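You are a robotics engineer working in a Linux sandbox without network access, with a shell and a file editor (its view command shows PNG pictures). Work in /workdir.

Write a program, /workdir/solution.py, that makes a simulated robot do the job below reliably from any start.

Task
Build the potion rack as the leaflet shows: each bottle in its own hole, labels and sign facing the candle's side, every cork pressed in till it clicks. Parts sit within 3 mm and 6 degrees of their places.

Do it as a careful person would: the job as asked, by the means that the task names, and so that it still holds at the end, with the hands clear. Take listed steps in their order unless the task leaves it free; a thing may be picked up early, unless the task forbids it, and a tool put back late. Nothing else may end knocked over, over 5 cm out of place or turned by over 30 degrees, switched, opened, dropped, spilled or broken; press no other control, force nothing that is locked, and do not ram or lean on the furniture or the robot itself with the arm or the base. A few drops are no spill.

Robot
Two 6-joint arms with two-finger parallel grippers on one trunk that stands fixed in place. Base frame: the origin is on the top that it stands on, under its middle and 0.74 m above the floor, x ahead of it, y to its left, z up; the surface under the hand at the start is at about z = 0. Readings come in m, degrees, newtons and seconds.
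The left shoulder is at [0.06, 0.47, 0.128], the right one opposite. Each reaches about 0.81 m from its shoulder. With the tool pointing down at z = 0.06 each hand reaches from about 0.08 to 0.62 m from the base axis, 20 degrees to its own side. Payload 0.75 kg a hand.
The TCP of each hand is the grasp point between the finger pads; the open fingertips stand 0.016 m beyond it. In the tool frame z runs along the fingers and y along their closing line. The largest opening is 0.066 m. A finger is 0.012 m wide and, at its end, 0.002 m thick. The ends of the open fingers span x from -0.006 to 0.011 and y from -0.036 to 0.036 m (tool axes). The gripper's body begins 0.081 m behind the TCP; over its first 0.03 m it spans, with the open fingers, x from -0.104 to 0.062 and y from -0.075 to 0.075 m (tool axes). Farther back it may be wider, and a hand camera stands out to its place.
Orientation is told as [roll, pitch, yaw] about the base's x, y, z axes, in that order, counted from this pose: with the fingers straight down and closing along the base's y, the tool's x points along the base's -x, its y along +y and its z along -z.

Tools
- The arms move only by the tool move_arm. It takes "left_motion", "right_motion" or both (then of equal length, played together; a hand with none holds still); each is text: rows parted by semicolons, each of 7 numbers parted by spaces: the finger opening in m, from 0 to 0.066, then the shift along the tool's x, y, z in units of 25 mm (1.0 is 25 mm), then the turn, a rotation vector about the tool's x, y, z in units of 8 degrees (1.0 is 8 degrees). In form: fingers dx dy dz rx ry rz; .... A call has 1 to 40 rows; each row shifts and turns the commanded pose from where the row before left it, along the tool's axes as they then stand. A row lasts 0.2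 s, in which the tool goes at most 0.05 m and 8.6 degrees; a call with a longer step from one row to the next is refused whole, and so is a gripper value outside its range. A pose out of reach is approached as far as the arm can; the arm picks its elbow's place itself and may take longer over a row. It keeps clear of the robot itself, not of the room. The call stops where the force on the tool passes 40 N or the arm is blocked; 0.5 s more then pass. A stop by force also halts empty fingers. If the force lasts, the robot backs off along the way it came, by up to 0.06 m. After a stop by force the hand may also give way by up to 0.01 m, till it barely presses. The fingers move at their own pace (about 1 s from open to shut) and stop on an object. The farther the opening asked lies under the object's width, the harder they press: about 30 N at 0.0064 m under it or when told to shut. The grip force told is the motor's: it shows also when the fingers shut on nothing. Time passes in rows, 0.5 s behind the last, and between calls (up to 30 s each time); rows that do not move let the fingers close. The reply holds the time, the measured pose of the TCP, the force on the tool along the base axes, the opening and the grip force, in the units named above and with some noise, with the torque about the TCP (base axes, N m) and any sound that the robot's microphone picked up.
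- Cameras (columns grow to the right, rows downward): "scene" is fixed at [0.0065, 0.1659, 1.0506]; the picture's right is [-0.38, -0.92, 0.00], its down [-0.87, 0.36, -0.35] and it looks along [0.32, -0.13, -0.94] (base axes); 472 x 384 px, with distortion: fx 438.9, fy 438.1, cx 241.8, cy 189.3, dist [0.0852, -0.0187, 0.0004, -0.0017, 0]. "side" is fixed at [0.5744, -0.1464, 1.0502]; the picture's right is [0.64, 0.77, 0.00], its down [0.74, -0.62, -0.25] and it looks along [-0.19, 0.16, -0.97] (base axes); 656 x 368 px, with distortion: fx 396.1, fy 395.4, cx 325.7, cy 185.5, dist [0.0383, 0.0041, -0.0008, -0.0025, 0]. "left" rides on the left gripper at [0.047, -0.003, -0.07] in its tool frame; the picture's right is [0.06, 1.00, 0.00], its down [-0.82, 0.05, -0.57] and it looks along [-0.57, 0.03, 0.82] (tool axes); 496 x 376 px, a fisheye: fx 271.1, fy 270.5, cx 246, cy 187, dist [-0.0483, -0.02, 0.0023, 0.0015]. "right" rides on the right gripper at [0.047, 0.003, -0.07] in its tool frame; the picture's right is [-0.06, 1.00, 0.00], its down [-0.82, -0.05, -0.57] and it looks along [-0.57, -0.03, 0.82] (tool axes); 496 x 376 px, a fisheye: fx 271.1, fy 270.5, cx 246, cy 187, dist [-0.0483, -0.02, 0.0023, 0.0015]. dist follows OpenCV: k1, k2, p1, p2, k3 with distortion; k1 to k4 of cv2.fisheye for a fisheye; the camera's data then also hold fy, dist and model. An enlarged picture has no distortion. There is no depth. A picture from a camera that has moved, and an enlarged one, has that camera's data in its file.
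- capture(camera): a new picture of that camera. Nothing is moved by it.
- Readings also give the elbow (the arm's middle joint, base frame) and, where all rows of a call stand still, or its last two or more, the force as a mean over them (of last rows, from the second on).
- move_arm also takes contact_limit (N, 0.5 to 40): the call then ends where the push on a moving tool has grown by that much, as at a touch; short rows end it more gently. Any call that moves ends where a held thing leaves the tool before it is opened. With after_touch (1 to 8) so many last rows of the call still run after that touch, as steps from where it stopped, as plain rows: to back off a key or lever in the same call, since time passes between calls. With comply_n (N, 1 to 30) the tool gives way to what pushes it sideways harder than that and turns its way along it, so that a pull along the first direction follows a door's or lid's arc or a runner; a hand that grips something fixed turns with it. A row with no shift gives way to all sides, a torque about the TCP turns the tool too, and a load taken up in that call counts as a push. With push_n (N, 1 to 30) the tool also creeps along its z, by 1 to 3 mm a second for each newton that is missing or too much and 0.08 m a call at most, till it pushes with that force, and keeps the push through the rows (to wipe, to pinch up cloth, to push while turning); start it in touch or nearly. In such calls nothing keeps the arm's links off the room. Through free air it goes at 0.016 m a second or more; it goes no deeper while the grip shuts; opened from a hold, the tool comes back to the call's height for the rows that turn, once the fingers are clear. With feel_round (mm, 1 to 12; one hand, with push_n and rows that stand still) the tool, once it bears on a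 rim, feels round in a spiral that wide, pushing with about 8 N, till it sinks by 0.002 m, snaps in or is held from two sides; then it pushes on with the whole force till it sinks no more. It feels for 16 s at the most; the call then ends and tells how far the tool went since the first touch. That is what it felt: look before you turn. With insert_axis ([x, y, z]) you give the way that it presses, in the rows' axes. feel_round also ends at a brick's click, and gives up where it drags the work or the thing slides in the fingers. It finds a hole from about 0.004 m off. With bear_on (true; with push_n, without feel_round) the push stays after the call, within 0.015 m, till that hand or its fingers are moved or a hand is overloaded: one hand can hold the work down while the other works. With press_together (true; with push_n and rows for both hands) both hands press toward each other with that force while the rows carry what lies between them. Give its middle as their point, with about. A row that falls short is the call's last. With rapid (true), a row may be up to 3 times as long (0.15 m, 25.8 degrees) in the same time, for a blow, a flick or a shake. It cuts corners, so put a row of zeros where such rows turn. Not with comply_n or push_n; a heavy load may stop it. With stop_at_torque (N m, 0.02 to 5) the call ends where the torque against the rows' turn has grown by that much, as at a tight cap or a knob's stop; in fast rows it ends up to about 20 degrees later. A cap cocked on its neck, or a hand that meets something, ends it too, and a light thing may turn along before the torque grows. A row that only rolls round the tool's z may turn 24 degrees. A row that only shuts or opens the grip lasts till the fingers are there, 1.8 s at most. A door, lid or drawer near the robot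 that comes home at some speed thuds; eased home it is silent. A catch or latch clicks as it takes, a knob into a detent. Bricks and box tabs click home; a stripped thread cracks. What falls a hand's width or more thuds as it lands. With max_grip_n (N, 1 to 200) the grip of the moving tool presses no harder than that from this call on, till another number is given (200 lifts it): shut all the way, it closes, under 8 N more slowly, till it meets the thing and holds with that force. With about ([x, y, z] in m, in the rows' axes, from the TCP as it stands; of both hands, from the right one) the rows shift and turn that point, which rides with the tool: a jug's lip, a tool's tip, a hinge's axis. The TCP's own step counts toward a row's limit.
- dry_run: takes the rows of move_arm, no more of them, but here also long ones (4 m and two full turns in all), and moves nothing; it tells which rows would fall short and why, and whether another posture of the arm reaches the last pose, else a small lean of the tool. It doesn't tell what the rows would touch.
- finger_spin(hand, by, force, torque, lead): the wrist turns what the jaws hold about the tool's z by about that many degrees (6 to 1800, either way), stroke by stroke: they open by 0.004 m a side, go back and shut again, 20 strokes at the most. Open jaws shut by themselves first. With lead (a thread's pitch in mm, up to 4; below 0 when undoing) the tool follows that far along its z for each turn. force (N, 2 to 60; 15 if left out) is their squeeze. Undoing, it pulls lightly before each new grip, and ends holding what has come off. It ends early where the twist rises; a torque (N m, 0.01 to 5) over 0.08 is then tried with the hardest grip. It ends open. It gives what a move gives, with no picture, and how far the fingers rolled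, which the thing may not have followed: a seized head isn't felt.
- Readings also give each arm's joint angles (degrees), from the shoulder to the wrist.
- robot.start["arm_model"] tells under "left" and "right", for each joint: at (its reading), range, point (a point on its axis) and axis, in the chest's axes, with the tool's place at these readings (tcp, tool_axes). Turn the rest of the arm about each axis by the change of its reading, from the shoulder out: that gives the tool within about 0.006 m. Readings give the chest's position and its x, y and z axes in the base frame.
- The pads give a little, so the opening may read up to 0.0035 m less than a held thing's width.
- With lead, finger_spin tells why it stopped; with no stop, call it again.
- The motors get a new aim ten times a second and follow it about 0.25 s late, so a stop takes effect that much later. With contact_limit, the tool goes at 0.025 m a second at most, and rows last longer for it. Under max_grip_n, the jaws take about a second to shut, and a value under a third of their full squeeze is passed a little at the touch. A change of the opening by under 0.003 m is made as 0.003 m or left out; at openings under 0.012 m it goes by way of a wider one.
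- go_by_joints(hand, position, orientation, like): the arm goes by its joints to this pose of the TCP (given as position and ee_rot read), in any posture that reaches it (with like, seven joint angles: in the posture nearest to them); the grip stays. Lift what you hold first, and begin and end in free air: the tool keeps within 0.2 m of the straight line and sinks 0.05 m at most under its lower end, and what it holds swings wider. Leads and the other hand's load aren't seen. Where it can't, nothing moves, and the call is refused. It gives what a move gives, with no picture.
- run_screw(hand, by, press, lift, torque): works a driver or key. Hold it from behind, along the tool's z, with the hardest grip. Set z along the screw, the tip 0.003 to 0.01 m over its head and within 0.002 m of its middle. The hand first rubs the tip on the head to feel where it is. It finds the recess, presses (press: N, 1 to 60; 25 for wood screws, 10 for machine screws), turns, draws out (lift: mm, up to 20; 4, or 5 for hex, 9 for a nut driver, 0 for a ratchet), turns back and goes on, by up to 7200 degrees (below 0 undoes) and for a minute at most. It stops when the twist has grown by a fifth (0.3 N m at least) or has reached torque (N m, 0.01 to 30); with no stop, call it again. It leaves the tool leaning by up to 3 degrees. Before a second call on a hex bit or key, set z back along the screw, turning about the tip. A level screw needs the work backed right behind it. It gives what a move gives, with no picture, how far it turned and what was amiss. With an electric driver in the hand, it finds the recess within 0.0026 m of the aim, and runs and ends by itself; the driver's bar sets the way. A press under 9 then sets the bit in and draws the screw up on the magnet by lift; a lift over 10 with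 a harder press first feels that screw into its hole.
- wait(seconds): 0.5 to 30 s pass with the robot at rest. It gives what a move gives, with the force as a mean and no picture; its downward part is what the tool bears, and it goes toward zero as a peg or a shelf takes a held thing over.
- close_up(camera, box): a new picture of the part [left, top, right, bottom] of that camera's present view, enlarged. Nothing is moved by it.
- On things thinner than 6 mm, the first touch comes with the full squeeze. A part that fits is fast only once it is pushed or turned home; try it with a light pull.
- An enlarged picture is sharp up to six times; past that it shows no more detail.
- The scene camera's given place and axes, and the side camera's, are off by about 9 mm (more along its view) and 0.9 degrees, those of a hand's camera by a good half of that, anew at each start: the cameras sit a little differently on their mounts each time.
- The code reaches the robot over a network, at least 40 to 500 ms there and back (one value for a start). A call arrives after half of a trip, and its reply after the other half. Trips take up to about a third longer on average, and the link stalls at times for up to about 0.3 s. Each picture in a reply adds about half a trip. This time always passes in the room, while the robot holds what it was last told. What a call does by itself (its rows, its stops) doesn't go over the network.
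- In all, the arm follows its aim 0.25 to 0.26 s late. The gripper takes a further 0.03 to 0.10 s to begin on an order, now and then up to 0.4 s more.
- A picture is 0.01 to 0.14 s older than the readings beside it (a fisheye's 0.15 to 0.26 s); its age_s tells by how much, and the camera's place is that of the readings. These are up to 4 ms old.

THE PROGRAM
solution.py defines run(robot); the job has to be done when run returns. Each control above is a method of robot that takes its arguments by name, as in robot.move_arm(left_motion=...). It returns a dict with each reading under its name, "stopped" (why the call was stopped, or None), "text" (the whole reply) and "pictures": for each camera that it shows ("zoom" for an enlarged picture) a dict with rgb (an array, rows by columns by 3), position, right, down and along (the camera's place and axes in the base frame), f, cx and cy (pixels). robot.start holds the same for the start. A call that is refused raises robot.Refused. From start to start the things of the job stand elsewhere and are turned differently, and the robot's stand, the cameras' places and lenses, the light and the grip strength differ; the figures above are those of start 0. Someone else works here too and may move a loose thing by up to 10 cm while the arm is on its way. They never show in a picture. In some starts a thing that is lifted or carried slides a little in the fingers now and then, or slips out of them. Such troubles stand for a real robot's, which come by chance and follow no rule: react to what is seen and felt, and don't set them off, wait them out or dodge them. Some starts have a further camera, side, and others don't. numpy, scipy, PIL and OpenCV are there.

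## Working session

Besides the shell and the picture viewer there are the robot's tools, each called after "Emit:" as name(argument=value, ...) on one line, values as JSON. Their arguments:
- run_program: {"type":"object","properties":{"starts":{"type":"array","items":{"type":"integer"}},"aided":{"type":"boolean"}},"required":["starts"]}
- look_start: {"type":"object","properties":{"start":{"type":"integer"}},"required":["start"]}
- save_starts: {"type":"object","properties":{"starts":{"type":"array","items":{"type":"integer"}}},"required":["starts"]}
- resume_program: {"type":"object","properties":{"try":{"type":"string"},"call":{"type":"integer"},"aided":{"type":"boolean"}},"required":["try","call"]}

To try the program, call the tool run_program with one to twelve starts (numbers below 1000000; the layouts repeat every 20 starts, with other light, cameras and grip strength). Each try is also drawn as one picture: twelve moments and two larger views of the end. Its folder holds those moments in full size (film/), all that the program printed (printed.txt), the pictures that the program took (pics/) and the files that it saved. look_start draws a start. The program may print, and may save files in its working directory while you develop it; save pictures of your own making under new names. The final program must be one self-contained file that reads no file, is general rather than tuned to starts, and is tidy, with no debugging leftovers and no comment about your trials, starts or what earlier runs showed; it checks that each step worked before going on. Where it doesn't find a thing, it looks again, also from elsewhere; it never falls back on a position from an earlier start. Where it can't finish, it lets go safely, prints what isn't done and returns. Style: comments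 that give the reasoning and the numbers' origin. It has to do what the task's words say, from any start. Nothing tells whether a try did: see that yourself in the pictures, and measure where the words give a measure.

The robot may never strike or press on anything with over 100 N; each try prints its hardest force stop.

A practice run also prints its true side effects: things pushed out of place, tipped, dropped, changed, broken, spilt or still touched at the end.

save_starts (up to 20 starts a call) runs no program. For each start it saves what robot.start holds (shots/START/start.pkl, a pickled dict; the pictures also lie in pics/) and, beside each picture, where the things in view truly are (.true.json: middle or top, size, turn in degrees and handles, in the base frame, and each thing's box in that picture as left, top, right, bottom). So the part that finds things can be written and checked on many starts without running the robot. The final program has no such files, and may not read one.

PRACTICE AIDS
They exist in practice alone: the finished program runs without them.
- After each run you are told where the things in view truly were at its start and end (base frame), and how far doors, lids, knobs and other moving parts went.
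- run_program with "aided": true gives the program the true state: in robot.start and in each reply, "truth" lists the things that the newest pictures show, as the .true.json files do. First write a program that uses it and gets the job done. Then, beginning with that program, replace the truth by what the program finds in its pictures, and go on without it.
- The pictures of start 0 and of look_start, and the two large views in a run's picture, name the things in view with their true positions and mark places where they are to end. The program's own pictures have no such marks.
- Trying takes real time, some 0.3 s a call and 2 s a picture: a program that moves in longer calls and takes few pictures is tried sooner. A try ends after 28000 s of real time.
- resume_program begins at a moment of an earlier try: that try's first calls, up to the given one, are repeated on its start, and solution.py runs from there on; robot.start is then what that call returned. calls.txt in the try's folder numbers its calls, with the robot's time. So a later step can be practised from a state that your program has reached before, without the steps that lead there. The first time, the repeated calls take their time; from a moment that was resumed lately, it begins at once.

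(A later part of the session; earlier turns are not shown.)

Emit:
run_program(starts=[84,85,86,87,88,89,90,91,92,93,94,95], aided=true)

```text
start 84: the program ran to its end; ended at 1682 s after 1087 calls; force stops 0; side effects: none; picture: runs/090_start84/film.png
truly, at the start (base frame, m): rack end middle [0.46, 0.225, 0.069], turned -90.0 degrees; rack end middle [0.46, -0.355, 0.069], turned -90.0 degrees; holed shelf middle [0.237, -0.065, 0.018], turned -90.0 degrees; potion bottle middle [0.236, 0.254, 0.041], turned -106.0 degrees; potion bottle middle [0.295, -0.388, 0.041], turned -85.0 degrees; potion bottle middle [0.314, 0.29, 0.036], turned 29.0 degrees; potion bottle middle [0.231, -0.435, 0.015], turned -136.0 degrees; potions sign middle [0.47, -0.065, 0.027], turned -90.0 degrees; resin candle middle [0.339, -0.305, 0.038], turned 24.0 degrees; cork stopper middle [0.419, 0.298, 0.01], turned 130.0 degrees; cork stopper middle [0.398, -0.366, 0.018], turned 96.0 degrees; cork stopper middle [0.572, 0.226, 0.01], turned 41.0 degrees; cork stopper middle [0.334, -0.223, 0.018], turned -139.0 degrees; potion rack plinth middle [0.335, -0.065, 0.015], turned -90.0 degrees; potion project board middle [0.355, -0.065, 0.008], turned -90.0 degrees; purple t-shirt middle [0.333, 0.429, 0.032], its own corners (two of the hem, then the upper outer ends) [[0.254, 0.425, 0.001], [0.326, 0.433, 0.001], [0.382, 0.331, 0.001], [0.278, 0.506, 0.001]], the middle of its top edge [0.417, 0.407, 0.005], 20% lying open
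truly, at the end (base frame, m): rack end middle [0.347, 0.032, 0.074], turned -90.0 degrees; rack end middle [0.347, -0.162, 0.074], turned -90.0 degrees; holed shelf middle [0.347, -0.065, 0.041], turned -90.0 degrees; potion bottle middle [0.347, 0.004, 0.054], turned -90.0 degrees; potion bottle middle [0.347, -0.042, 0.054], turned -90.0 degrees; potion bottle middle [0.347, -0.088, 0.054], turned -90.0 degrees; potion bottle middle [0.346, -0.134, 0.054], turned -90.0 degrees; potions sign middle [0.347, -0.065, 0.132], turned -90.0 degrees; resin candle middle [0.307, -0.127, 0.042], turned -114.0 degrees; cork stopper middle [0.347, 0.004, 0.089], turned 43.0 degrees; cork stopper middle [0.346, -0.134, 0.089], turned 109.0 degrees; cork stopper middle [0.347, -0.042, 0.089], turned -27.0 degrees; cork stopper middle [0.347, -0.088, 0.089], turned 158.0 degrees; purple t-shirt middle [0.333, 0.429, 0.032], its own corners (two of the hem, then the upper outer ends) [[0.254, 0.425, 0.001], [0.326, 0.433, 0.001], [0.382, 0.331, 0.001], [0.278, 0.506, 0.001]], the middle of its top edge [0.417, 0.407, 0.005], 20% lying open; cotton napkin middle [0.354, -0.538, 0.023], its own corners [[0.36, -0.548, 0.001], [0.314, -0.635, 0.001], [0.379, -0.564, 0.001], [0.401, -0.416, 0.001]], 21% lying open; potion rack plinth middle [0.335, -0.065, 0.015], turned -90.0 degrees
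VERDICT ok 1087 121

start 85: the program ran to its end; ended at 1507 s after 1055 calls; force stops 0; side effects: none; picture: runs/090_start85/film.png
truly, at the start (base frame, m): rack end middle [0.46, 0.275, 0.069], turned -90.0 degrees; rack end middle [0.46, -0.305, 0.069], turned -90.0 degrees; holed shelf middle [0.237, -0.015, 0.018], turned -90.0 degrees; potion bottle middle [0.489, 0.204, 0.041], turned -100.0 degrees; potion bottle middle [0.155, -0.353, 0.015], turned 108.0 degrees; potion bottle middle [0.276, 0.282, 0.041], turned -104.0 degrees; potion bottle middle [0.414, -0.147, 0.041], turned 101.0 degrees; potions sign middle [0.47, -0.015, 0.027], turned -90.0 degrees; resin candle middle [0.405, -0.27, 0.038], turned -135.0 degrees; cork stopper middle [0.149, -0.09, 0.01], turned 67.0 degrees; cork stopper middle [0.577, -0.267, 0.01], turned 175.0 degrees; cork stopper middle [0.512, 0.309, 0.018], turned 172.0 degrees; cork stopper middle [0.519, -0.262, 0.018], turned -136.0 degrees; potion rack plinth middle [0.335, -0.015, 0.015], turned -90.0 degrees; potion project board middle [0.355, -0.015, 0.008], turned -90.0 degrees; potion leaflet middle [0.616, -0.015, 0.133], turned -90.0 degrees
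truly, at the end (base frame, m): rack end middle [0.346, 0.081, 0.074], turned -90.0 degrees; rack end middle [0.346, -0.113, 0.074], turned -90.0 degrees; holed shelf middle [0.346, -0.016, 0.041], turned -90.0 degrees; potion bottle middle [0.345, 0.053, 0.054], turned -90.0 degrees; potion bottle middle [0.345, 0.007, 0.054], turned -90.0 degrees; potion bottle middle [0.345, -0.04, 0.054], turned -90.0 degrees; potion bottle middle [0.346, -0.085, 0.054], turned -90.0 degrees; potions sign middle [0.346, -0.016, 0.132], turned -90.0 degrees; resin candle middle [0.306, -0.077, 0.042], turned -177.0 degrees; cork stopper middle [0.345, 0.007, 0.089], turned -12.0 degrees; cork stopper middle [0.346, -0.085, 0.089], turned -174.0 degrees; cork stopper middle [0.345, 0.053, 0.089], turned 53.0 degrees; cork stopper middle [0.345, -0.04, 0.089], turned -122.0 degrees; purple t-shirt middle [0.333, 0.479, 0.032], its own corners (two of the hem, then the upper outer ends) [[0.254, 0.475, 0.001], [0.326, 0.483, 0.001], [0.382, 0.381, 0.001], [0.278, 0.556, 0.001]], the middle of its top edge [0.417, 0.457, 0.005], 20% lying open; cotton napkin middle [0.354, -0.488, 0.023], its own corners [[0.36, -0.498, 0.001], [0.314, -0.584, 0.001], [0.379, -0.514, 0.001], [0.401, -0.366, 0.001]], 21% lying open; potion rack plinth middle [0.334, -0.015, 0.015], turned -90.0 degrees
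VERDICT ok 1055 116

start 86: the program ran to its end; ended at 1979 s after 1138 calls; force stops 0; side effects: none; picture: runs/090_start86/film.png
truly, at the start (base frame, m): rack end middle [0.46, 0.275, 0.069], turned -90.0 degrees; rack end middle [0.46, -0.305, 0.069], turned -90.0 degrees; holed shelf middle [0.237, -0.015, 0.018], turned -90.0 degrees; potion bottle middle [0.144, 0.225, 0.015], turned 75.0 degrees; potion bottle middle [0.587, -0.27, 0.033], turned 95.0 degrees; potion bottle middle [0.495, 0.233, 0.041], turned -139.0 degrees; potion bottle middle [0.258, -0.31, 0.041], turned 91.0 degrees; potions sign middle [0.47, -0.015, 0.027], turned -90.0 degrees; resin candle middle [0.553, -0.368, 0.03], turned 77.0 degrees; cork stopper middle [0.352, 0.24, 0.018], turned 25.0 degrees; cork stopper middle [0.423, -0.163, 0.018], turned -66.0 degrees; cork stopper middle [0.402, 0.234, 0.018], turned 116.0 degrees; cork stopper middle [0.268, -0.148, 0.018], turned 73.0 degrees; potion rack plinth middle [0.335, -0.015, 0.015], turned -90.0 degrees; potion project board middle [0.355, -0.015, 0.008], turned -90.0 degrees; purple t-shirt middle [0.333, 0.479, 0.032], its own corners (two of the hem, then the upper outer ends) [[0.254, 0.475, 0.001], [0.326, 0.483, 0.001], [0.382, 0.381, 0.001], [0.278, 0.556, 0.001]], the middle of its top edge [0.417, 0.457, 0.005], 20% lying open
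truly, at the end (base frame, m): rack end middle [0.347, 0.081, 0.074], turned -90.0 degrees; rack end middle [0.347, -0.113, 0.074], turned -90.0 degrees; holed shelf middle [0.346, -0.016, 0.041], turned -90.0 degrees; potion bottle middle [0.347, 0.053, 0.054], turned -90.0 degrees; potion bottle middle [0.347, 0.007, 0.054], turned -90.0 degrees; potion bottle middle [0.346, -0.04, 0.054], turned -90.0 degrees; potion bottle middle [0.347, -0.085, 0.054], turned -90.0 degrees; potions sign middle [0.347, -0.015, 0.132], turned -90.0 degrees; resin candle middle [0.306, -0.077, 0.042], turned 44.0 degrees; cork stopper middle [0.347, 0.053, 0.089], turned -46.0 degrees; cork stopper middle [0.347, -0.085, 0.089], turned -63.0 degrees; cork stopper middle [0.347, 0.007, 0.089], turned 75.0 degrees; cork stopper middle [0.346, -0.04, 0.089], turned 74.0 degrees; purple t-shirt middle [0.333, 0.479, 0.032], its own corners (two of the hem, then the upper outer ends) [[0.254, 0.475, 0.001], [0.326, 0.483, 0.001], [0.382, 0.381, 0.001], [0.278, 0.556, 0.001]], the middle of its top edge [0.417, 0.457, 0.005], 20% lying open; cotton napkin middle [0.354, -0.488, 0.023], its own corners [[0.36, -0.498, 0.001], [0.314, -0.585, 0.001], [0.379, -0.514, 0.001], [0.401, -0.366, 0.001]], 21% lying open; potion rack plinth middle [0.335, -0.015, 0.015], turned -90.0 degrees
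VERDICT ok 1138 110

start 87: the program ran to its end; ended at 1359 s after 982 calls; force stops 0; side effects: none; picture: runs/090_start87/film.png
truly, at the start (base frame, m): rack end middle [0.46, 0.275, 0.069], turned -90.0 degrees; rack end middle [0.46, -0.305, 0.069], turned -90.0 degrees; holed shelf middle [0.237, -0.015, 0.018], turned -90.0 degrees; potion bottle middle [0.384, 0.239, 0.041], turned 141.0 degrees; potion bottle middle [0.285, -0.192, 0.041], turned 148.0 degrees; potion bottle middle [0.393, 0.16, 0.041], turned -156.0 degrees; potion bottle middle [0.394, -0.314, 0.041], turned -43.0 degrees; potions sign middle [0.47, -0.015, 0.027], turned -90.0 degrees; resin candle middle [0.269, -0.331, 0.038], turned 27.0 degrees; cork stopper middle [0.272, 0.133, 0.018], turned 15.0 degrees; cork stopper middle [0.406, -0.111, 0.018], turned 142.0 degrees; cork stopper middle [0.558, 0.299, 0.01], turned -95.0 degrees; cork stopper middle [0.125, -0.102, 0.01], turned -164.0 degrees; potion rack plinth middle [0.335, -0.015, 0.015], turned -90.0 degrees; potion project board middle [0.355, -0.015, 0.008], turned -90.0 degrees; potion leaflet middle [0.616, -0.015, 0.133], turned -90.0 degrees
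truly, at the end (base frame, m): rack end middle [0.347, 0.083, 0.074], turned -90.0 degrees; rack end middle [0.347, -0.111, 0.074], turned -90.0 degrees; holed shelf middle [0.347, -0.014, 0.041], turned -90.0 degrees; potion bottle middle [0.347, 0.055, 0.054], turned -90.0 degrees; potion bottle middle [0.348, 0.009, 0.054], turned -90.0 degrees; potion bottle middle [0.346, -0.037, 0.054], turned -90.0 degrees; potion bottle middle [0.346, -0.083, 0.054], turned -90.0 degrees; potions sign middle [0.347, -0.014, 0.132], turned -90.0 degrees; resin candle middle [0.306, -0.076, 0.042], turned -72.0 degrees; cork stopper middle [0.348, 0.009, 0.089], turned 21.0 degrees; cork stopper middle [0.346, -0.083, 0.089], turned 100.0 degrees; cork stopper middle [0.347, 0.055, 0.089], turned 169.0 degrees; cork stopper middle [0.346, -0.037, 0.089], turned 76.0 degrees; purple t-shirt middle [0.333, 0.479, 0.032], its own corners (two of the hem, then the upper outer ends) [[0.254, 0.475, 0.001], [0.326, 0.483, 0.001], [0.382, 0.381, 0.001], [0.278, 0.556, 0.001]], the middle of its top edge [0.417, 0.457, 0.005], 20% lying open; cotton napkin middle [0.354, -0.488, 0.023], its own corners [[0.36, -0.498, 0.001], [0.314, -0.584, 0.001], [0.379, -0.514, 0.001], [0.401, -0.366, 0.001]], 21% lying open; potion rack plinth middle [0.335, -0.014, 0.015], turned -90.0 degrees
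VERDICT ok 982 104

start 88: the program ran to its end; ended at 1678 s after 1062 calls; force stops 0; side effects: none; picture: runs/090_start88/film.png
truly, at the start (base frame, m): rack end middle [0.46, 0.275, 0.069], turned -90.0 degrees; rack end middle [0.46, -0.305, 0.069], turned -90.0 degrees; holed shelf middle [0.237, -0.015, 0.018], turned -90.0 degrees; potion bottle middle [0.131, 0.251, 0.015], turned -8.0 degrees; potion bottle middle [0.244, -0.264, 0.041], turned -46.0 degrees; potion bottle middle [0.244, 0.147, 0.041], turned -79.0 degrees; potion bottle middle [0.351, -0.165, 0.041], turned 22.0 degrees; potions sign middle [0.47, -0.015, 0.027], turned -90.0 degrees; resin candle middle [0.194, -0.209, 0.038], turned -150.0 degrees; cork stopper middle [0.286, 0.375, 0.01], turned 28.0 degrees; cork stopper middle [0.307, -0.314, 0.018], turned -132.0 degrees; cork stopper middle [0.273, 0.252, 0.018], turned -153.0 degrees; cork stopper middle [0.484, -0.215, 0.018], turned -32.0 degrees; potion rack plinth middle [0.335, -0.015, 0.015], turned -90.0 degrees; potion project board middle [0.355, -0.015, 0.008], turned -90.0 degrees; potion leaflet middle [0.616, -0.015, 0.133], turned -90.0 degrees
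truly, at the end (base frame, m): rack end middle [0.346, 0.082, 0.074], turned -90.0 degrees; rack end middle [0.347, -0.112, 0.074], turned -90.0 degrees; holed shelf middle [0.346, -0.015, 0.041], turned -90.0 degrees; potion bottle middle [0.346, 0.054, 0.054], turned -90.0 degrees; potion bottle middle [0.346, 0.008, 0.054], turned -90.0 degrees; potion bottle middle [0.346, -0.038, 0.054], turned -90.0 degrees; potion bottle middle [0.347, -0.084, 0.054], turned -90.0 degrees; potions sign middle [0.346, -0.015, 0.132], turned -90.0 degrees; resin candle middle [0.306, -0.076, 0.042], turned 122.0 degrees; cork stopper middle [0.346, 0.054, 0.089], turned -2.0 degrees; cork stopper middle [0.347, -0.084, 0.089], turned -45.0 degrees; cork stopper middle [0.346, 0.008, 0.089], turned -163.0 degrees; cork stopper middle [0.346, -0.038, 0.089], turned -74.0 degrees; purple t-shirt middle [0.333, 0.479, 0.032], its own corners (two of the hem, then the upper outer ends) [[0.254, 0.475, 0.001], [0.326, 0.483, 0.001], [0.382, 0.381, 0.001], [0.278, 0.556, 0.001]], the middle of its top edge [0.417, 0.457, 0.005], 20% lying open; cotton napkin middle [0.354, -0.488, 0.023], its own corners [[0.36, -0.498, 0.001], [0.314, -0.585, 0.001], [0.379, -0.514, 0.001], [0.401, -0.366, 0.001]], 21% lying open; potion rack plinth middle [0.335, -0.015, 0.015], turned -90.0 degrees
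VERDICT ok 1062 106

start 89: the program ran to its end; ended at 1458 s after 970 calls; force stops 0; side effects: none; picture: runs/090_start89/film.png
truly, at the start (base frame, m): rack end middle [0.41, 0.225, 0.069], turned -90.0 degrees; rack end middle [0.41, -0.355, 0.069], turned -90.0 degrees; holed shelf middle [0.187, -0.065, 0.018], turned -90.0 degrees; potion bottle middle [0.222, 0.12, 0.041], turned -90.0 degrees; potion bottle middle [0.331, -0.297, 0.041], turned -108.0 degrees; potion bottle middle [0.169, 0.121, 0.041], turned -37.0 degrees; potion bottle middle [0.096, -0.126, 0.033], turned 92.0 degrees; potions sign middle [0.42, -0.065, 0.027], turned -90.0 degrees; resin candle middle [0.402, -0.223, 0.038], turned 100.0 degrees; cork stopper middle [0.356, 0.239, 0.018], turned 136.0 degrees; cork stopper middle [0.313, -0.216, 0.018], turned -97.0 degrees; cork stopper middle [0.492, 0.304, 0.01], turned -16.0 degrees; cork stopper middle [0.346, -0.246, 0.018], turned 178.0 degrees; potion rack plinth middle [0.285, -0.065, 0.015], turned -90.0 degrees; potion project board middle [0.305, -0.065, 0.008], turned -90.0 degrees; purple t-shirt middle [0.283, 0.429, 0.032], its own corners (two of the hem, then the upper outer ends) [[0.204, 0.425, 0.001], [0.276, 0.433, 0.001], [0.332, 0.331, 0.001], [0.228, 0.506, 0.001]], the middle of its top edge [0.367, 0.407, 0.005], 20% lying open
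truly, at the end (base frame, m): rack end middle [0.297, 0.032, 0.074], turned -90.0 degrees; rack end middle [0.297, -0.162, 0.074], turned -90.0 degrees; holed shelf middle [0.298, -0.065, 0.041], turned -90.0 degrees; potion bottle middle [0.298, 0.003, 0.054], turned -90.0 degrees; potion bottle middle [0.298, -0.043, 0.054], turned -90.0 degrees; potion bottle middle [0.298, -0.089, 0.054], turned -90.0 degrees; potion bottle middle [0.297, -0.135, 0.054], turned -90.0 degrees; potions sign middle [0.297, -0.065, 0.132], turned -90.0 degrees; resin candle middle [0.257, -0.127, 0.042], turned -15.0 degrees; cork stopper middle [0.298, -0.043, 0.089], turned 2.0 degrees; cork stopper middle [0.298, -0.089, 0.089], turned 99.0 degrees; cork stopper middle [0.298, 0.003, 0.089], turned -118.0 degrees; cork stopper middle [0.297, -0.135, 0.089], turned 57.0 degrees; purple t-shirt middle [0.283, 0.429, 0.032], its own corners (two of the hem, then the upper outer ends) [[0.204, 0.425, 0.001], [0.276, 0.433, 0.001], [0.332, 0.331, 0.001], [0.228, 0.506, 0.001]], the middle of its top edge [0.367, 0.407, 0.005], 20% lying open; cotton napkin middle [0.304, -0.538, 0.023], its own corners [[0.31, -0.548, 0.001], [0.264, -0.634, 0.001], [0.329, -0.564, 0.001], [0.351, -0.416, 0.001]], 21% lying open; potion rack plinth middle [0.285, -0.065, 0.015], turned -90.0 degrees
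VERDICT ok 970 103

start 90: the program ran to its end; ended at 1464 s after 916 calls; force stops 0; side effects: none; picture: runs/090_start90/film.png
truly, at the start (base frame, m): rack end middle [0.46, 0.225, 0.069], turned -90.0 degrees; rack end middle [0.46, -0.355, 0.069], turned -90.0 degrees; holed shelf middle [0.237, -0.065, 0.018], turned -90.0 degrees; potion bottle middle [0.296, 0.201, 0.041], turned -64.0 degrees; potion bottle middle [0.448, -0.207, 0.041], turned -95.0 degrees; potion bottle middle [0.124, 0.034, 0.033], turned -78.0 degrees; potion bottle middle [0.384, -0.262, 0.041], turned -156.0 degrees; potions sign middle [0.47, -0.065, 0.027], turned -90.0 degrees; resin candle middle [0.343, -0.31, 0.038], turned 15.0 degrees; cork stopper middle [0.411, 0.11, 0.018], turned 31.0 degrees; cork stopper middle [0.389, -0.355, 0.018], turned 5.0 degrees; cork stopper middle [0.195, 0.113, 0.018], turned 99.0 degrees; cork stopper middle [0.17, -0.173, 0.01], turned -154.0 degrees; potion rack plinth middle [0.335, -0.065, 0.015], turned -90.0 degrees; potion project board middle [0.355, -0.065, 0.008], turned -90.0 degrees; potion leaflet middle [0.616, -0.065, 0.133], turned -90.0 degrees
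truly, at the end (base frame, m): rack end middle [0.347, 0.032, 0.074], turned -90.0 degrees; rack end middle [0.347, -0.162, 0.074], turned -90.0 degrees; holed shelf middle [0.347, -0.065, 0.041], turned -90.0 degrees; potion bottle middle [0.347, 0.004, 0.054], turned -90.0 degrees; potion bottle middle [0.348, -0.042, 0.054], turned -90.0 degrees; potion bottle middle [0.347, -0.088, 0.054], turned -90.0 degrees; potion bottle middle [0.346, -0.134, 0.054], turned -90.0 degrees; potions sign middle [0.347, -0.065, 0.132], turned -90.0 degrees; resin candle middle [0.306, -0.127, 0.042], turned -152.0 degrees; cork stopper middle [0.348, -0.042, 0.089], turned 16.0 degrees; cork stopper middle [0.346, -0.134, 0.089], turned 37.0 degrees; cork stopper middle [0.347, 0.004, 0.089], turned -106.0 degrees; cork stopper middle [0.347, -0.088, 0.089], turned 61.0 degrees; purple t-shirt middle [0.333, 0.429, 0.032], its own corners (two of the hem, then the upper outer ends) [[0.254, 0.425, 0.001], [0.326, 0.433, 0.001], [0.382, 0.331, 0.001], [0.278, 0.506, 0.001]], the middle of its top edge [0.417, 0.407, 0.005], 20% lying open; cotton napkin middle [0.354, -0.538, 0.023], its own corners [[0.36, -0.548, 0.001], [0.314, -0.634, 0.001], [0.379, -0.564, 0.001], [0.401, -0.416, 0.001]], 21% lying open; potion rack plinth middle [0.335, -0.065, 0.015], turned -90.0 degrees
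VERDICT ok 916 100

start 91: the program ran to its end; ended at 1343 s after 921 calls; force stops 0; side effects: none; picture: runs/090_start91/film.png
truly, at the start (base frame, m): rack end middle [0.46, 0.275, 0.069], turned -90.0 degrees; rack end middle [0.46, -0.305, 0.069], turned -90.0 degrees; holed shelf middle [0.237, -0.015, 0.018], turned -90.0 degrees; potion bottle middle [0.284, 0.159, 0.041], turned 39.0 degrees; potion bottle middle [0.572, -0.32, 0.033], turned 175.0 degrees; potion bottle middle [0.567, 0.264, 0.033], turned 100.0 degrees; potion bottle middle [0.331, -0.252, 0.041], turned -105.0 degrees; potions sign middle [0.47, -0.015, 0.027], turned -90.0 degrees; resin candle middle [0.571, -0.267, 0.03], turned -133.0 degrees; cork stopper middle [0.419, 0.202, 0.018], turned -32.0 degrees; cork stopper middle [0.225, -0.283, 0.018], turned -40.0 degrees; cork stopper middle [0.17, 0.05, 0.01], turned 44.0 degrees; cork stopper middle [0.215, -0.178, 0.018], turned -36.0 degrees; potion rack plinth middle [0.335, -0.015, 0.015], turned -90.0 degrees; potion project board middle [0.355, -0.015, 0.008], turned -90.0 degrees; potion leaflet middle [0.616, -0.015, 0.133], turned -90.0 degrees
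truly, at the end (base frame, m): rack end middle [0.347, 0.081, 0.074], turned -90.0 degrees; rack end middle [0.347, -0.113, 0.074], turned -90.0 degrees; holed shelf middle [0.348, -0.016, 0.041], turned -90.0 degrees; potion bottle middle [0.347, 0.053, 0.054], turned -90.0 degrees; potion bottle middle [0.348, 0.007, 0.054], turned -90.0 degrees; potion bottle middle [0.347, -0.039, 0.054], turned -90.0 degrees; potion bottle middle [0.348, -0.085, 0.054], turned -89.0 degrees; potions sign middle [0.348, -0.015, 0.132], turned -90.0 degrees; resin candle middle [0.306, -0.077, 0.042], turned -179.0 degrees; cork stopper middle [0.347, 0.053, 0.089], turned -108.0 degrees; cork stopper middle [0.348, -0.085, 0.089], turned -23.0 degrees; cork stopper middle [0.348, 0.007, 0.089], turned 165.0 degrees; cork stopper middle [0.347, -0.039, 0.089], turned -42.0 degrees; purple t-shirt middle [0.333, 0.479, 0.032], its own corners (two of the hem, then the upper outer ends) [[0.254, 0.475, 0.001], [0.326, 0.483, 0.001], [0.382, 0.381, 0.001], [0.278, 0.556, 0.001]], the middle of its top edge [0.417, 0.457, 0.005], 20% lying open; cotton napkin middle [0.354, -0.488, 0.023], its own corners [[0.36, -0.498, 0.001], [0.314, -0.585, 0.001], [0.379, -0.514, 0.001], [0.401, -0.366, 0.001]], 21% lying open; potion rack plinth middle [0.335, -0.016, 0.015], turned -90.0 degrees
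VERDICT ok 921 89

start 92: the program ran to its end; ended at 1481 s after 1127 calls; force stops 0; side effects: none; picture: runs/090_start92/film.png
truly, at the start (base frame, m): rack end middle [0.41, 0.225, 0.069], turned -90.0 degrees; rack end middle [0.41, -0.355, 0.069], turned -90.0 degrees; holed shelf middle [0.187, -0.065, 0.018], turned -90.0 degrees; potion bottle middle [0.223, 0.308, 0.015], turned -36.0 degrees; potion bottle middle [0.208, -0.28, 0.041], turned -76.0 degrees; potion bottle middle [0.299, 0.322, 0.016], turned -102.0 degrees; potion bottle middle [0.166, -0.379, 0.041], turned 172.0 degrees; potions sign middle [0.42, -0.065, 0.027], turned -90.0 degrees; resin candle middle [0.357, -0.247, 0.038], turned -117.0 degrees; cork stopper middle [0.404, 0.2, 0.018], turned -92.0 degrees; cork stopper middle [0.345, -0.307, 0.018], turned -164.0 degrees; cork stopper middle [0.304, 0.094, 0.018], turned -103.0 degrees; cork stopper middle [0.171, -0.228, 0.018], turned 27.0 degrees; cotton napkin middle [0.304, -0.538, 0.023], its own corners [[0.31, -0.548, 0.001], [0.264, -0.635, 0.001], [0.329, -0.564, 0.001], [0.351, -0.416, 0.001]], 21% lying open; purple t-shirt middle [0.283, 0.43, 0.031], its own corners (two of the hem, then the upper outer ends) [[0.204, 0.425, 0.001], [0.276, 0.433, 0.001], [0.333, 0.332, 0.001], [0.228, 0.506, 0.001]], the middle of its top edge [0.367, 0.407, 0.005], 20% lying open; potion rack plinth middle [0.285, -0.065, 0.015], turned -90.0 degrees
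truly, at the end (base frame, m): rack end middle [0.297, 0.033, 0.074], turned -90.0 degrees; rack end middle [0.297, -0.161, 0.074], turned -90.0 degrees; holed shelf middle [0.296, -0.064, 0.041], turned -90.0 degrees; potion bottle middle [0.297, 0.005, 0.054], turned -90.0 degrees; potion bottle middle [0.296, -0.041, 0.054], turned -90.0 degrees; potion bottle middle [0.297, -0.087, 0.054], turned -90.0 degrees; potion bottle middle [0.296, -0.134, 0.054], turned -90.0 degrees; potions sign middle [0.297, -0.064, 0.132], turned -90.0 degrees; resin candle middle [0.256, -0.126, 0.042], turned -161.0 degrees; cork stopper middle [0.297, 0.005, 0.089], turned 89.0 degrees; cork stopper middle [0.296, -0.134, 0.089], turned 29.0 degrees; cork stopper middle [0.296, -0.041, 0.089], turned -101.0 degrees; cork stopper middle [0.297, -0.087, 0.089], turned -55.0 degrees; purple t-shirt middle [0.283, 0.43, 0.031], its own corners (two of the hem, then the upper outer ends) [[0.204, 0.425, 0.001], [0.276, 0.433, 0.001], [0.333, 0.332, 0.001], [0.228, 0.506, 0.001]], the middle of its top edge [0.367, 0.407, 0.005], 20% lying open; cotton napkin middle [0.304, -0.538, 0.023], its own corners [[0.31, -0.548, 0.001], [0.264, -0.635, 0.001], [0.329, -0.564, 0.001], [0.351, -0.416, 0.001]], 21% lying open; potion rack plinth middle [0.285, -0.064, 0.015], turned -90.0 degrees
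VERDICT ok 1127 102

start 93: the program ran to its end; ended at 1412 s after 1011 calls; force stops 0; side effects: none; picture: runs/090_start93/film.png
truly, at the start (base frame, m): rack end middle [0.46, 0.275, 0.069], turned -90.0 degrees; rack end middle [0.46, -0.305, 0.069], turned -90.0 degrees; holed shelf middle [0.237, -0.015, 0.018], turned -90.0 degrees; potion bottle middle [0.3, 0.202, 0.041], turned -4.0 degrees; potion bottle middle [0.43, -0.162, 0.041], turned 129.0 degrees; potion bottle middle [0.416, 0.24, 0.041], turned -155.0 degrees; potion bottle middle [0.568, -0.319, 0.033], turned -71.0 degrees; potions sign middle [0.47, -0.015, 0.027], turned -90.0 degrees; resin candle middle [0.25, -0.304, 0.038], turned -148.0 degrees; cork stopper middle [0.151, 0.057, 0.01], turned 133.0 degrees; cork stopper middle [0.454, -0.334, 0.018], turned 39.0 degrees; cork stopper middle [0.242, 0.257, 0.018], turned -78.0 degrees; cork stopper middle [0.547, -0.26, 0.01], turned -18.0 degrees; potion rack plinth middle [0.335, -0.015, 0.015], turned -90.0 degrees; potion project board middle [0.355, -0.015, 0.008], turned -90.0 degrees; potion leaflet middle [0.616, -0.015, 0.133], turned -90.0 degrees
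truly, at the end (base frame, m): rack end middle [0.347, 0.082, 0.074], turned -90.0 degrees; rack end middle [0.347, -0.112, 0.074], turned -90.0 degrees; holed shelf middle [0.347, -0.016, 0.041], turned -90.0 degrees; potion bottle middle [0.347, 0.053, 0.054], turned -90.0 degrees; potion bottle middle [0.347, 0.007, 0.054], turned -90.0 degrees; potion bottle middle [0.347, -0.039, 0.054], turned -90.0 degrees; potion bottle middle [0.346, -0.085, 0.054], turned -90.0 degrees; potions sign middle [0.347, -0.015, 0.132], turned -90.0 degrees; resin candle middle [0.306, -0.077, 0.042], turned 94.0 degrees; cork stopper middle [0.347, 0.007, 0.089], turned -78.0 degrees; cork stopper middle [0.346, -0.085, 0.089], turned 53.0 degrees; cork stopper middle [0.347, 0.053, 0.089], turned -154.0 degrees; cork stopper middle [0.347, -0.039, 0.089], turned -18.0 degrees; purple t-shirt middle [0.333, 0.479, 0.032], its own corners (two of the hem, then the upper outer ends) [[0.254, 0.475, 0.001], [0.326, 0.483, 0.001], [0.382, 0.381, 0.001], [0.278, 0.556, 0.001]], the middle of its top edge [0.417, 0.457, 0.005], 20% lying open; cotton napkin middle [0.354, -0.488, 0.023], its own corners [[0.36, -0.498, 0.001], [0.314, -0.585, 0.001], [0.379, -0.514, 0.001], [0.401, -0.366, 0.001]], 21% lying open; potion rack plinth middle [0.335, -0.015, 0.015], turned -90.0 degrees
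VERDICT ok 1011 106

start 94: the program ran to its end; ended at 1689 s after 1019 calls; force stops 0; side effects: none; picture: runs/090_start94/film.png
truly, at the start (base frame, m): rack end middle [0.46, 0.275, 0.069], turned -90.0 degrees; rack end middle [0.46, -0.305, 0.069], turned -90.0 degrees; holed shelf middle [0.237, -0.015, 0.018], turned -90.0 degrees; potion bottle middle [0.361, 0.304, 0.041], turned -26.0 degrees; potion bottle middle [0.42, -0.118, 0.041], turned 35.0 degrees; potion bottle middle [0.369, 0.143, 0.041], turned 178.0 degrees; potion bottle middle [0.147, -0.211, 0.015], turned 29.0 degrees; potions sign middle [0.47, -0.015, 0.027], turned -90.0 degrees; resin candle middle [0.394, -0.325, 0.038], turned 177.0 degrees; cork stopper middle [0.576, 0.248, 0.01], turned -143.0 degrees; cork stopper middle [0.182, -0.25, 0.01], turned -53.0 degrees; cork stopper middle [0.215, 0.128, 0.018], turned -8.0 degrees; cork stopper middle [0.134, -0.34, 0.01], turned 38.0 degrees; potion rack plinth middle [0.335, -0.015, 0.015], turned -90.0 degrees; potion project board middle [0.355, -0.015, 0.008], turned -90.0 degrees; potion leaflet middle [0.616, -0.015, 0.133], turned -90.0 degrees
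truly, at the end (base frame, m): rack end middle [0.346, 0.082, 0.074], turned -90.0 degrees; rack end middle [0.347, -0.112, 0.074], turned -90.0 degrees; holed shelf middle [0.346, -0.015, 0.041], turned -90.0 degrees; potion bottle middle [0.346, 0.054, 0.054], turned -90.0 degrees; potion bottle middle [0.346, 0.008, 0.054], turned -90.0 degrees; potion bottle middle [0.346, -0.038, 0.054], turned -90.0 degrees; potion bottle middle [0.346, -0.084, 0.054], turned -90.0 degrees; potions sign middle [0.346, -0.015, 0.132], turned -90.0 degrees; resin candle middle [0.306, -0.077, 0.042], turned 27.0 degrees; cork stopper middle [0.346, 0.054, 0.089], turned 175.0 degrees; cork stopper middle [0.346, -0.038, 0.089], turned -135.0 degrees; cork stopper middle [0.346, 0.008, 0.089], turned 140.0 degrees; cork stopper middle [0.346, -0.084, 0.089], turned -126.0 degrees; purple t-shirt middle [0.333, 0.479, 0.032], its own corners (two of the hem, then the upper outer ends) [[0.254, 0.475, 0.001], [0.326, 0.483, 0.001], [0.382, 0.381, 0.001], [0.278, 0.556, 0.001]], the middle of its top edge [0.417, 0.457, 0.005], 20% lying open; cotton napkin middle [0.354, -0.488, 0.023], its own corners [[0.36, -0.498, 0.001], [0.314, -0.584, 0.001], [0.379, -0.514, 0.001], [0.401, -0.366, 0.001]], 21% lying open; potion rack plinth middle [0.334, -0.015, 0.015], turned -90.0 degrees
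VERDICT ok 1019 110

start 95: the program ran to its end; ended at 1319 s after 696 calls; force stops 0; side effects: none; picture: runs/090_start95/film.png
truly, at the start (base frame, m): rack end middle [0.46, 0.275, 0.069], turned -90.0 degrees; rack end middle [0.46, -0.305, 0.069], turned -90.0 degrees; holed shelf middle [0.237, -0.015, 0.018], turned -90.0 degrees; potion bottle middle [0.314, 0.364, 0.015], turned -121.0 degrees; potion bottle middle [0.512, -0.384, 0.033], turned -69.0 degrees; potion bottle middle [0.133, 0.085, 0.033], turned -101.0 degrees; potion bottle middle [0.106, -0.095, 0.033], turned -147.0 degrees; potions sign middle [0.47, -0.015, 0.027], turned -90.0 degrees; resin candle middle [0.423, -0.104, 0.038], turned 68.0 degrees; cork stopper middle [0.23, 0.168, 0.018], turned 65.0 degrees; cork stopper middle [0.377, -0.337, 0.018], turned -44.0 degrees; cork stopper middle [0.303, 0.137, 0.018], turned 6.0 degrees; cork stopper middle [0.214, -0.231, 0.018], turned 150.0 degrees; potion rack plinth middle [0.335, -0.015, 0.015], turned -90.0 degrees; potion project board middle [0.355, -0.015, 0.008], turned -90.0 degrees; potion leaflet middle [0.616, -0.015, 0.133], turned -90.0 degrees
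truly, at the end (base frame, m): rack end middle [0.346, 0.082, 0.074], turned -90.0 degrees; rack end middle [0.347, -0.111, 0.074], turned -90.0 degrees; holed shelf middle [0.322, -0.243, 0.013], turned -90.0 degrees; potion bottle middle [0.314, 0.364, 0.015], turned -121.0 degrees; potion bottle middle [0.512, -0.384, 0.033], turned -69.0 degrees; potion bottle middle [0.133, 0.085, 0.033], turned -101.0 degrees; potion bottle middle [0.106, -0.095, 0.033], turned -147.0 degrees; potions sign middle [0.47, -0.015, 0.027], turned -90.0 degrees; resin candle middle [0.423, -0.104, 0.038], turned 68.0 degrees; cork stopper middle [0.23, 0.168, 0.018], turned 65.0 degrees; cork stopper middle [0.377, -0.337, 0.018], turned -44.0 degrees; cork stopper middle [0.303, 0.137, 0.018], turned 6.0 degrees; cork stopper middle [0.214, -0.231, 0.018], turned 150.0 degrees; purple t-shirt middle [0.333, 0.48, 0.032], its own corners (two of the hem, then the upper outer ends) [[0.254, 0.475, 0.001], [0.326, 0.483, 0.001], [0.382, 0.381, 0.001], [0.278, 0.556, 0.001]], the middle of its top edge [0.417, 0.457, 0.005], 20% lying open; cotton napkin middle [0.354, -0.488, 0.023], its own corners [[0.36, -0.498, 0.001], [0.314, -0.584, 0.001], [0.379, -0.514, 0.001], [0.401, -0.366, 0.001]], 21% lying open; potion rack plinth middle [0.334, -0.014, 0.015], turned -90.0 degrees
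Stopped: the shelf could not be set in its place
Not done: shelf, green bottle, purple bottle, red bottle, blue bottle, cork of the green bottle, cork of the purple bottle, cork of the red bottle, cork of the blue bottle, sign, candle
VERDICT BAD 696 117
```

```bash
cd /workdir && cp -r src src_090 && awk '/CHECKPOINT left_end/{f=1} f' runs/090_start95/log.txt | grep -v -E "hardest|stops so far|tone" | cut -c1-190 | head -75; grep FAIL runs/090_start95/log.txt | cut -c1-100
```

```text
CHECKPOINT left_end call 263
plan shelf 5.89 [('right', [180.0, 0.0], 0.3, 2.6, [343.0, -12.0, 39.0], 0)]
   pre shelf 0.61 0.58 342 [ 0.03 -0.13  0.04 -0.34 -0.06 -0.25]
   at grasp [ 0.    0.02  0.14 -0.14  0.17 -2.32][ 0.    0.22  0.14 -0.35 -0.59 -2.9 ]
   hold shelf 0.97 0.9 [ 0.02  0.52 -0.01 -0.62 -0.    3.52] 0.0137
   [284] TRUTH holed shelf [322.0, -243.0, 13.0] -90.0 1
   [284] STOP stopped in row 37 (right hand): the held thing left the tool; the commanded pose is now the measured one
  FAIL 284 stopped in row 37 (right hand): the held thing left the tool; the commanded pose is now the measured one
   pre shelf 0.0 0.0 0 [0. 0. 0. 0. 0. 0.]
   pre shelf 0.0 0.0 0 [0. 0. 0. 0. 0. 0.]
   pre shelf 0.02 0.02 8 [ 0.2   0.07 -1.16 -1.28  0.22 -0.11]
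   pre shelf 0.0 0.01 2 [-0.56  0.11 -0.11 -0.32 -1.12  0.31]
tile right [ 332. -252.   26.] 54 616
   inspect shelf orange 0.59 0.96 [ 318.6 -241.3   11.5] 1
   inspect shelf orange 0.59 0.96 [ 318.2 -240.2   12.4] 1
   inspect shelf orange 0.68 0.96 [ 319.5 -241.2   10.5] 1
  FAIL 320 no hand can bring the shelf to its place
   pre shelf 0.0 0.0 0 [0. 0. 0. 0. 0. 0.]
   pre shelf 0.0 0.0 0 [0. 0. 0. 0. 0. 0.]
   pre shelf 0.0 0.0 0 [-0. -0. -0.  0.  0.  0.]
   pre shelf 0.0 0.0 0 [ 0.04  0.01 -0.2  -0.16  0.01 -0.02]
tile right [ 332. -252.   26.] 55 616
   inspect shelf orange 0.6 0.97 [ 318.5 -240.    11.9] 1
   inspect shelf orange 0.69 0.96 [ 319.5 -240.9   11. ] 1
  FAIL 351 no hand can bring the shelf to its place
   pre shelf 0.0 0.0 0 [0. 0. 0. 0. 0. 0.]
   pre shelf 0.0 0.0 0 [0. 0. 0. 0. 0. 0.]
   pre shelf 0.0 0.0 0 [-0.  0.  0.  0.  0.  0.]
   pre shelf 0.0 0.0 0 [ 0.    0.   -0.01 -0.01  0.   -0.  ]
tile right [ 332. -252.   26.] 56 616
   inspect shelf orange 0.59 0.97 [ 317.9 -240.    12.2] 1
   inspect shelf orange 0.73 0.9 [ 319.3 -241.    11. ] 1
  FAIL 382 no hand can bring the shelf to its place
   pre shelf 0.0 0.0 0 [0. 0. 0. 0. 0. 0.]
   pre shelf 0.0 0.0 0 [0. 0. 0. 0. 0. 0.]
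   pre shelf 0.0 0.0 0 [ 0. -0. -0.  0.  0.  0.]
   pre shelf 0.0 0.0 0 [-0. -0.  0.  0.  0.  0.]
tile right [ 332. -252.   26.] 56 616
   inspect shelf orange 0.59 0.98 [ 318.2 -240.1   12.4] 1
   inspect shelf orange 0.74 0.91 [ 319.2 -240.6   10.9] 1
  FAIL 413 no hand can bring the shelf to its place
   pre shelf 0.0 0.0 0 [0. 0. 0. 0. 0. 0.]
   pre shelf 0.0 0.0 0 [0. 0. 0. 0. 0. 0.]
   pre shelf 0.0 0.0 0 [0. 0. 0. 0. 0. 0.]
   pre shelf 0.0 0.0 0 [0. 0. 0. 0. 0. 0.]
tile right [ 332. -252.   26.] 56 616
   inspect shelf orange 0.64 0.96 [ 318.6 -239.2   10.5] 2
  FAIL 441 no hand can bring the shelf to its place
   pre shelf 0.0 0.0 0 [0. 0. 0. 0. 0. 0.]
   pre shelf 0.0 0.0 0 [0. 0. 0. 0. 0. 0.]
   pre shelf 0.0 0.0 0 [ 0. -0.  0.  0.  0.  0.]
   pre shelf 0.0 0.0 0 [-0. -0.  0.  0.  0.  0.]
tile right [ 332. -252.   26.] 57 616
   inspect shelf orange 0.61 0.96 [ 318.2 -240.1   12.2] 1
   inspect shelf orange 0.69 0.97 [ 319.  -240.9   11. ] 1
  FAIL 472 no hand can bring the shelf to its place
   pre shelf 0.0 0.0 0 [0. 0. 0. 0. 0. 0.]
   pre shelf 0.0 0.0 0 [0. 0. 0. 0. 0. 0.]
   pre shelf 0.0 0.0 0 [-0.  0.  0.  0.  0.  0.]
   pre shelf 0.0 0.0 0 [ 0.  0. -0.  0.  0.  0.]
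tile right [ 332. -252.   26.] 55 616
   inspect shelf orange 0.61 0.96 [ 318.2 -240.1   12.2] 1
   inspect shelf orange 0.69 0.96 [ 319.5 -241.    11.1] 1
  FAIL 503 no hand can bring the shelf to its place
   pre shelf 0.0 0.0 0 [0. 0. 0. 0. 0. 0.]
   pre shelf 0.0 0.0 0 [0. 0. 0. 0. 0. 0.]
   pre shelf 0.0 0.0 0 [-0. -0.  0.  0.  0.  0.]
   pre shelf 0.0 0.0 0 [-0.  0. -0.  0.  0.  0.]
tile right [ 332. -252.   26.] 56 616
   inspect shelf orange 0.61 0.97 [ 318.3 -240.    12. ] 1
   inspect shelf orange 0.69 0.96 [ 319.5 -241.    10.8] 1
  FAIL 534 no hand can bring the shelf to its place
   pre shelf 0.0 0.0 0 [0. 0. 0. 0. 0. 0.]
   pre shelf 0.0 0.0 0 [0. 0. 0. 0. 0. 0.]
   pre shelf 0.0 0.0 0 [ 0.  0. -0.  0.  0.  0.]
  FAIL 284 stopped in row 37 (right hand): the held thing left the tool; the commanded pose is now t
  FAIL 320 no hand can bring the shelf to its place
  FAIL 351 no hand can bring the shelf to its place
  FAIL 382 no hand can bring the shelf to its place
  FAIL 413 no hand can bring the shelf to its place
  FAIL 441 no hand can bring the shelf to its place
  FAIL 472 no hand can bring the shelf to its place
  FAIL 503 no hand can bring the shelf to its place
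  FAIL 534 no hand can bring the shelf to its place
  FAIL 565 no hand can bring the shelf to its place
  FAIL 596 no hand can bring the shelf to its place
  FAIL 627 no hand can bring the shelf to its place
  FAIL 658 no hand can bring the shelf to its place
  FAIL 689 no hand can bring the shelf to its place
```

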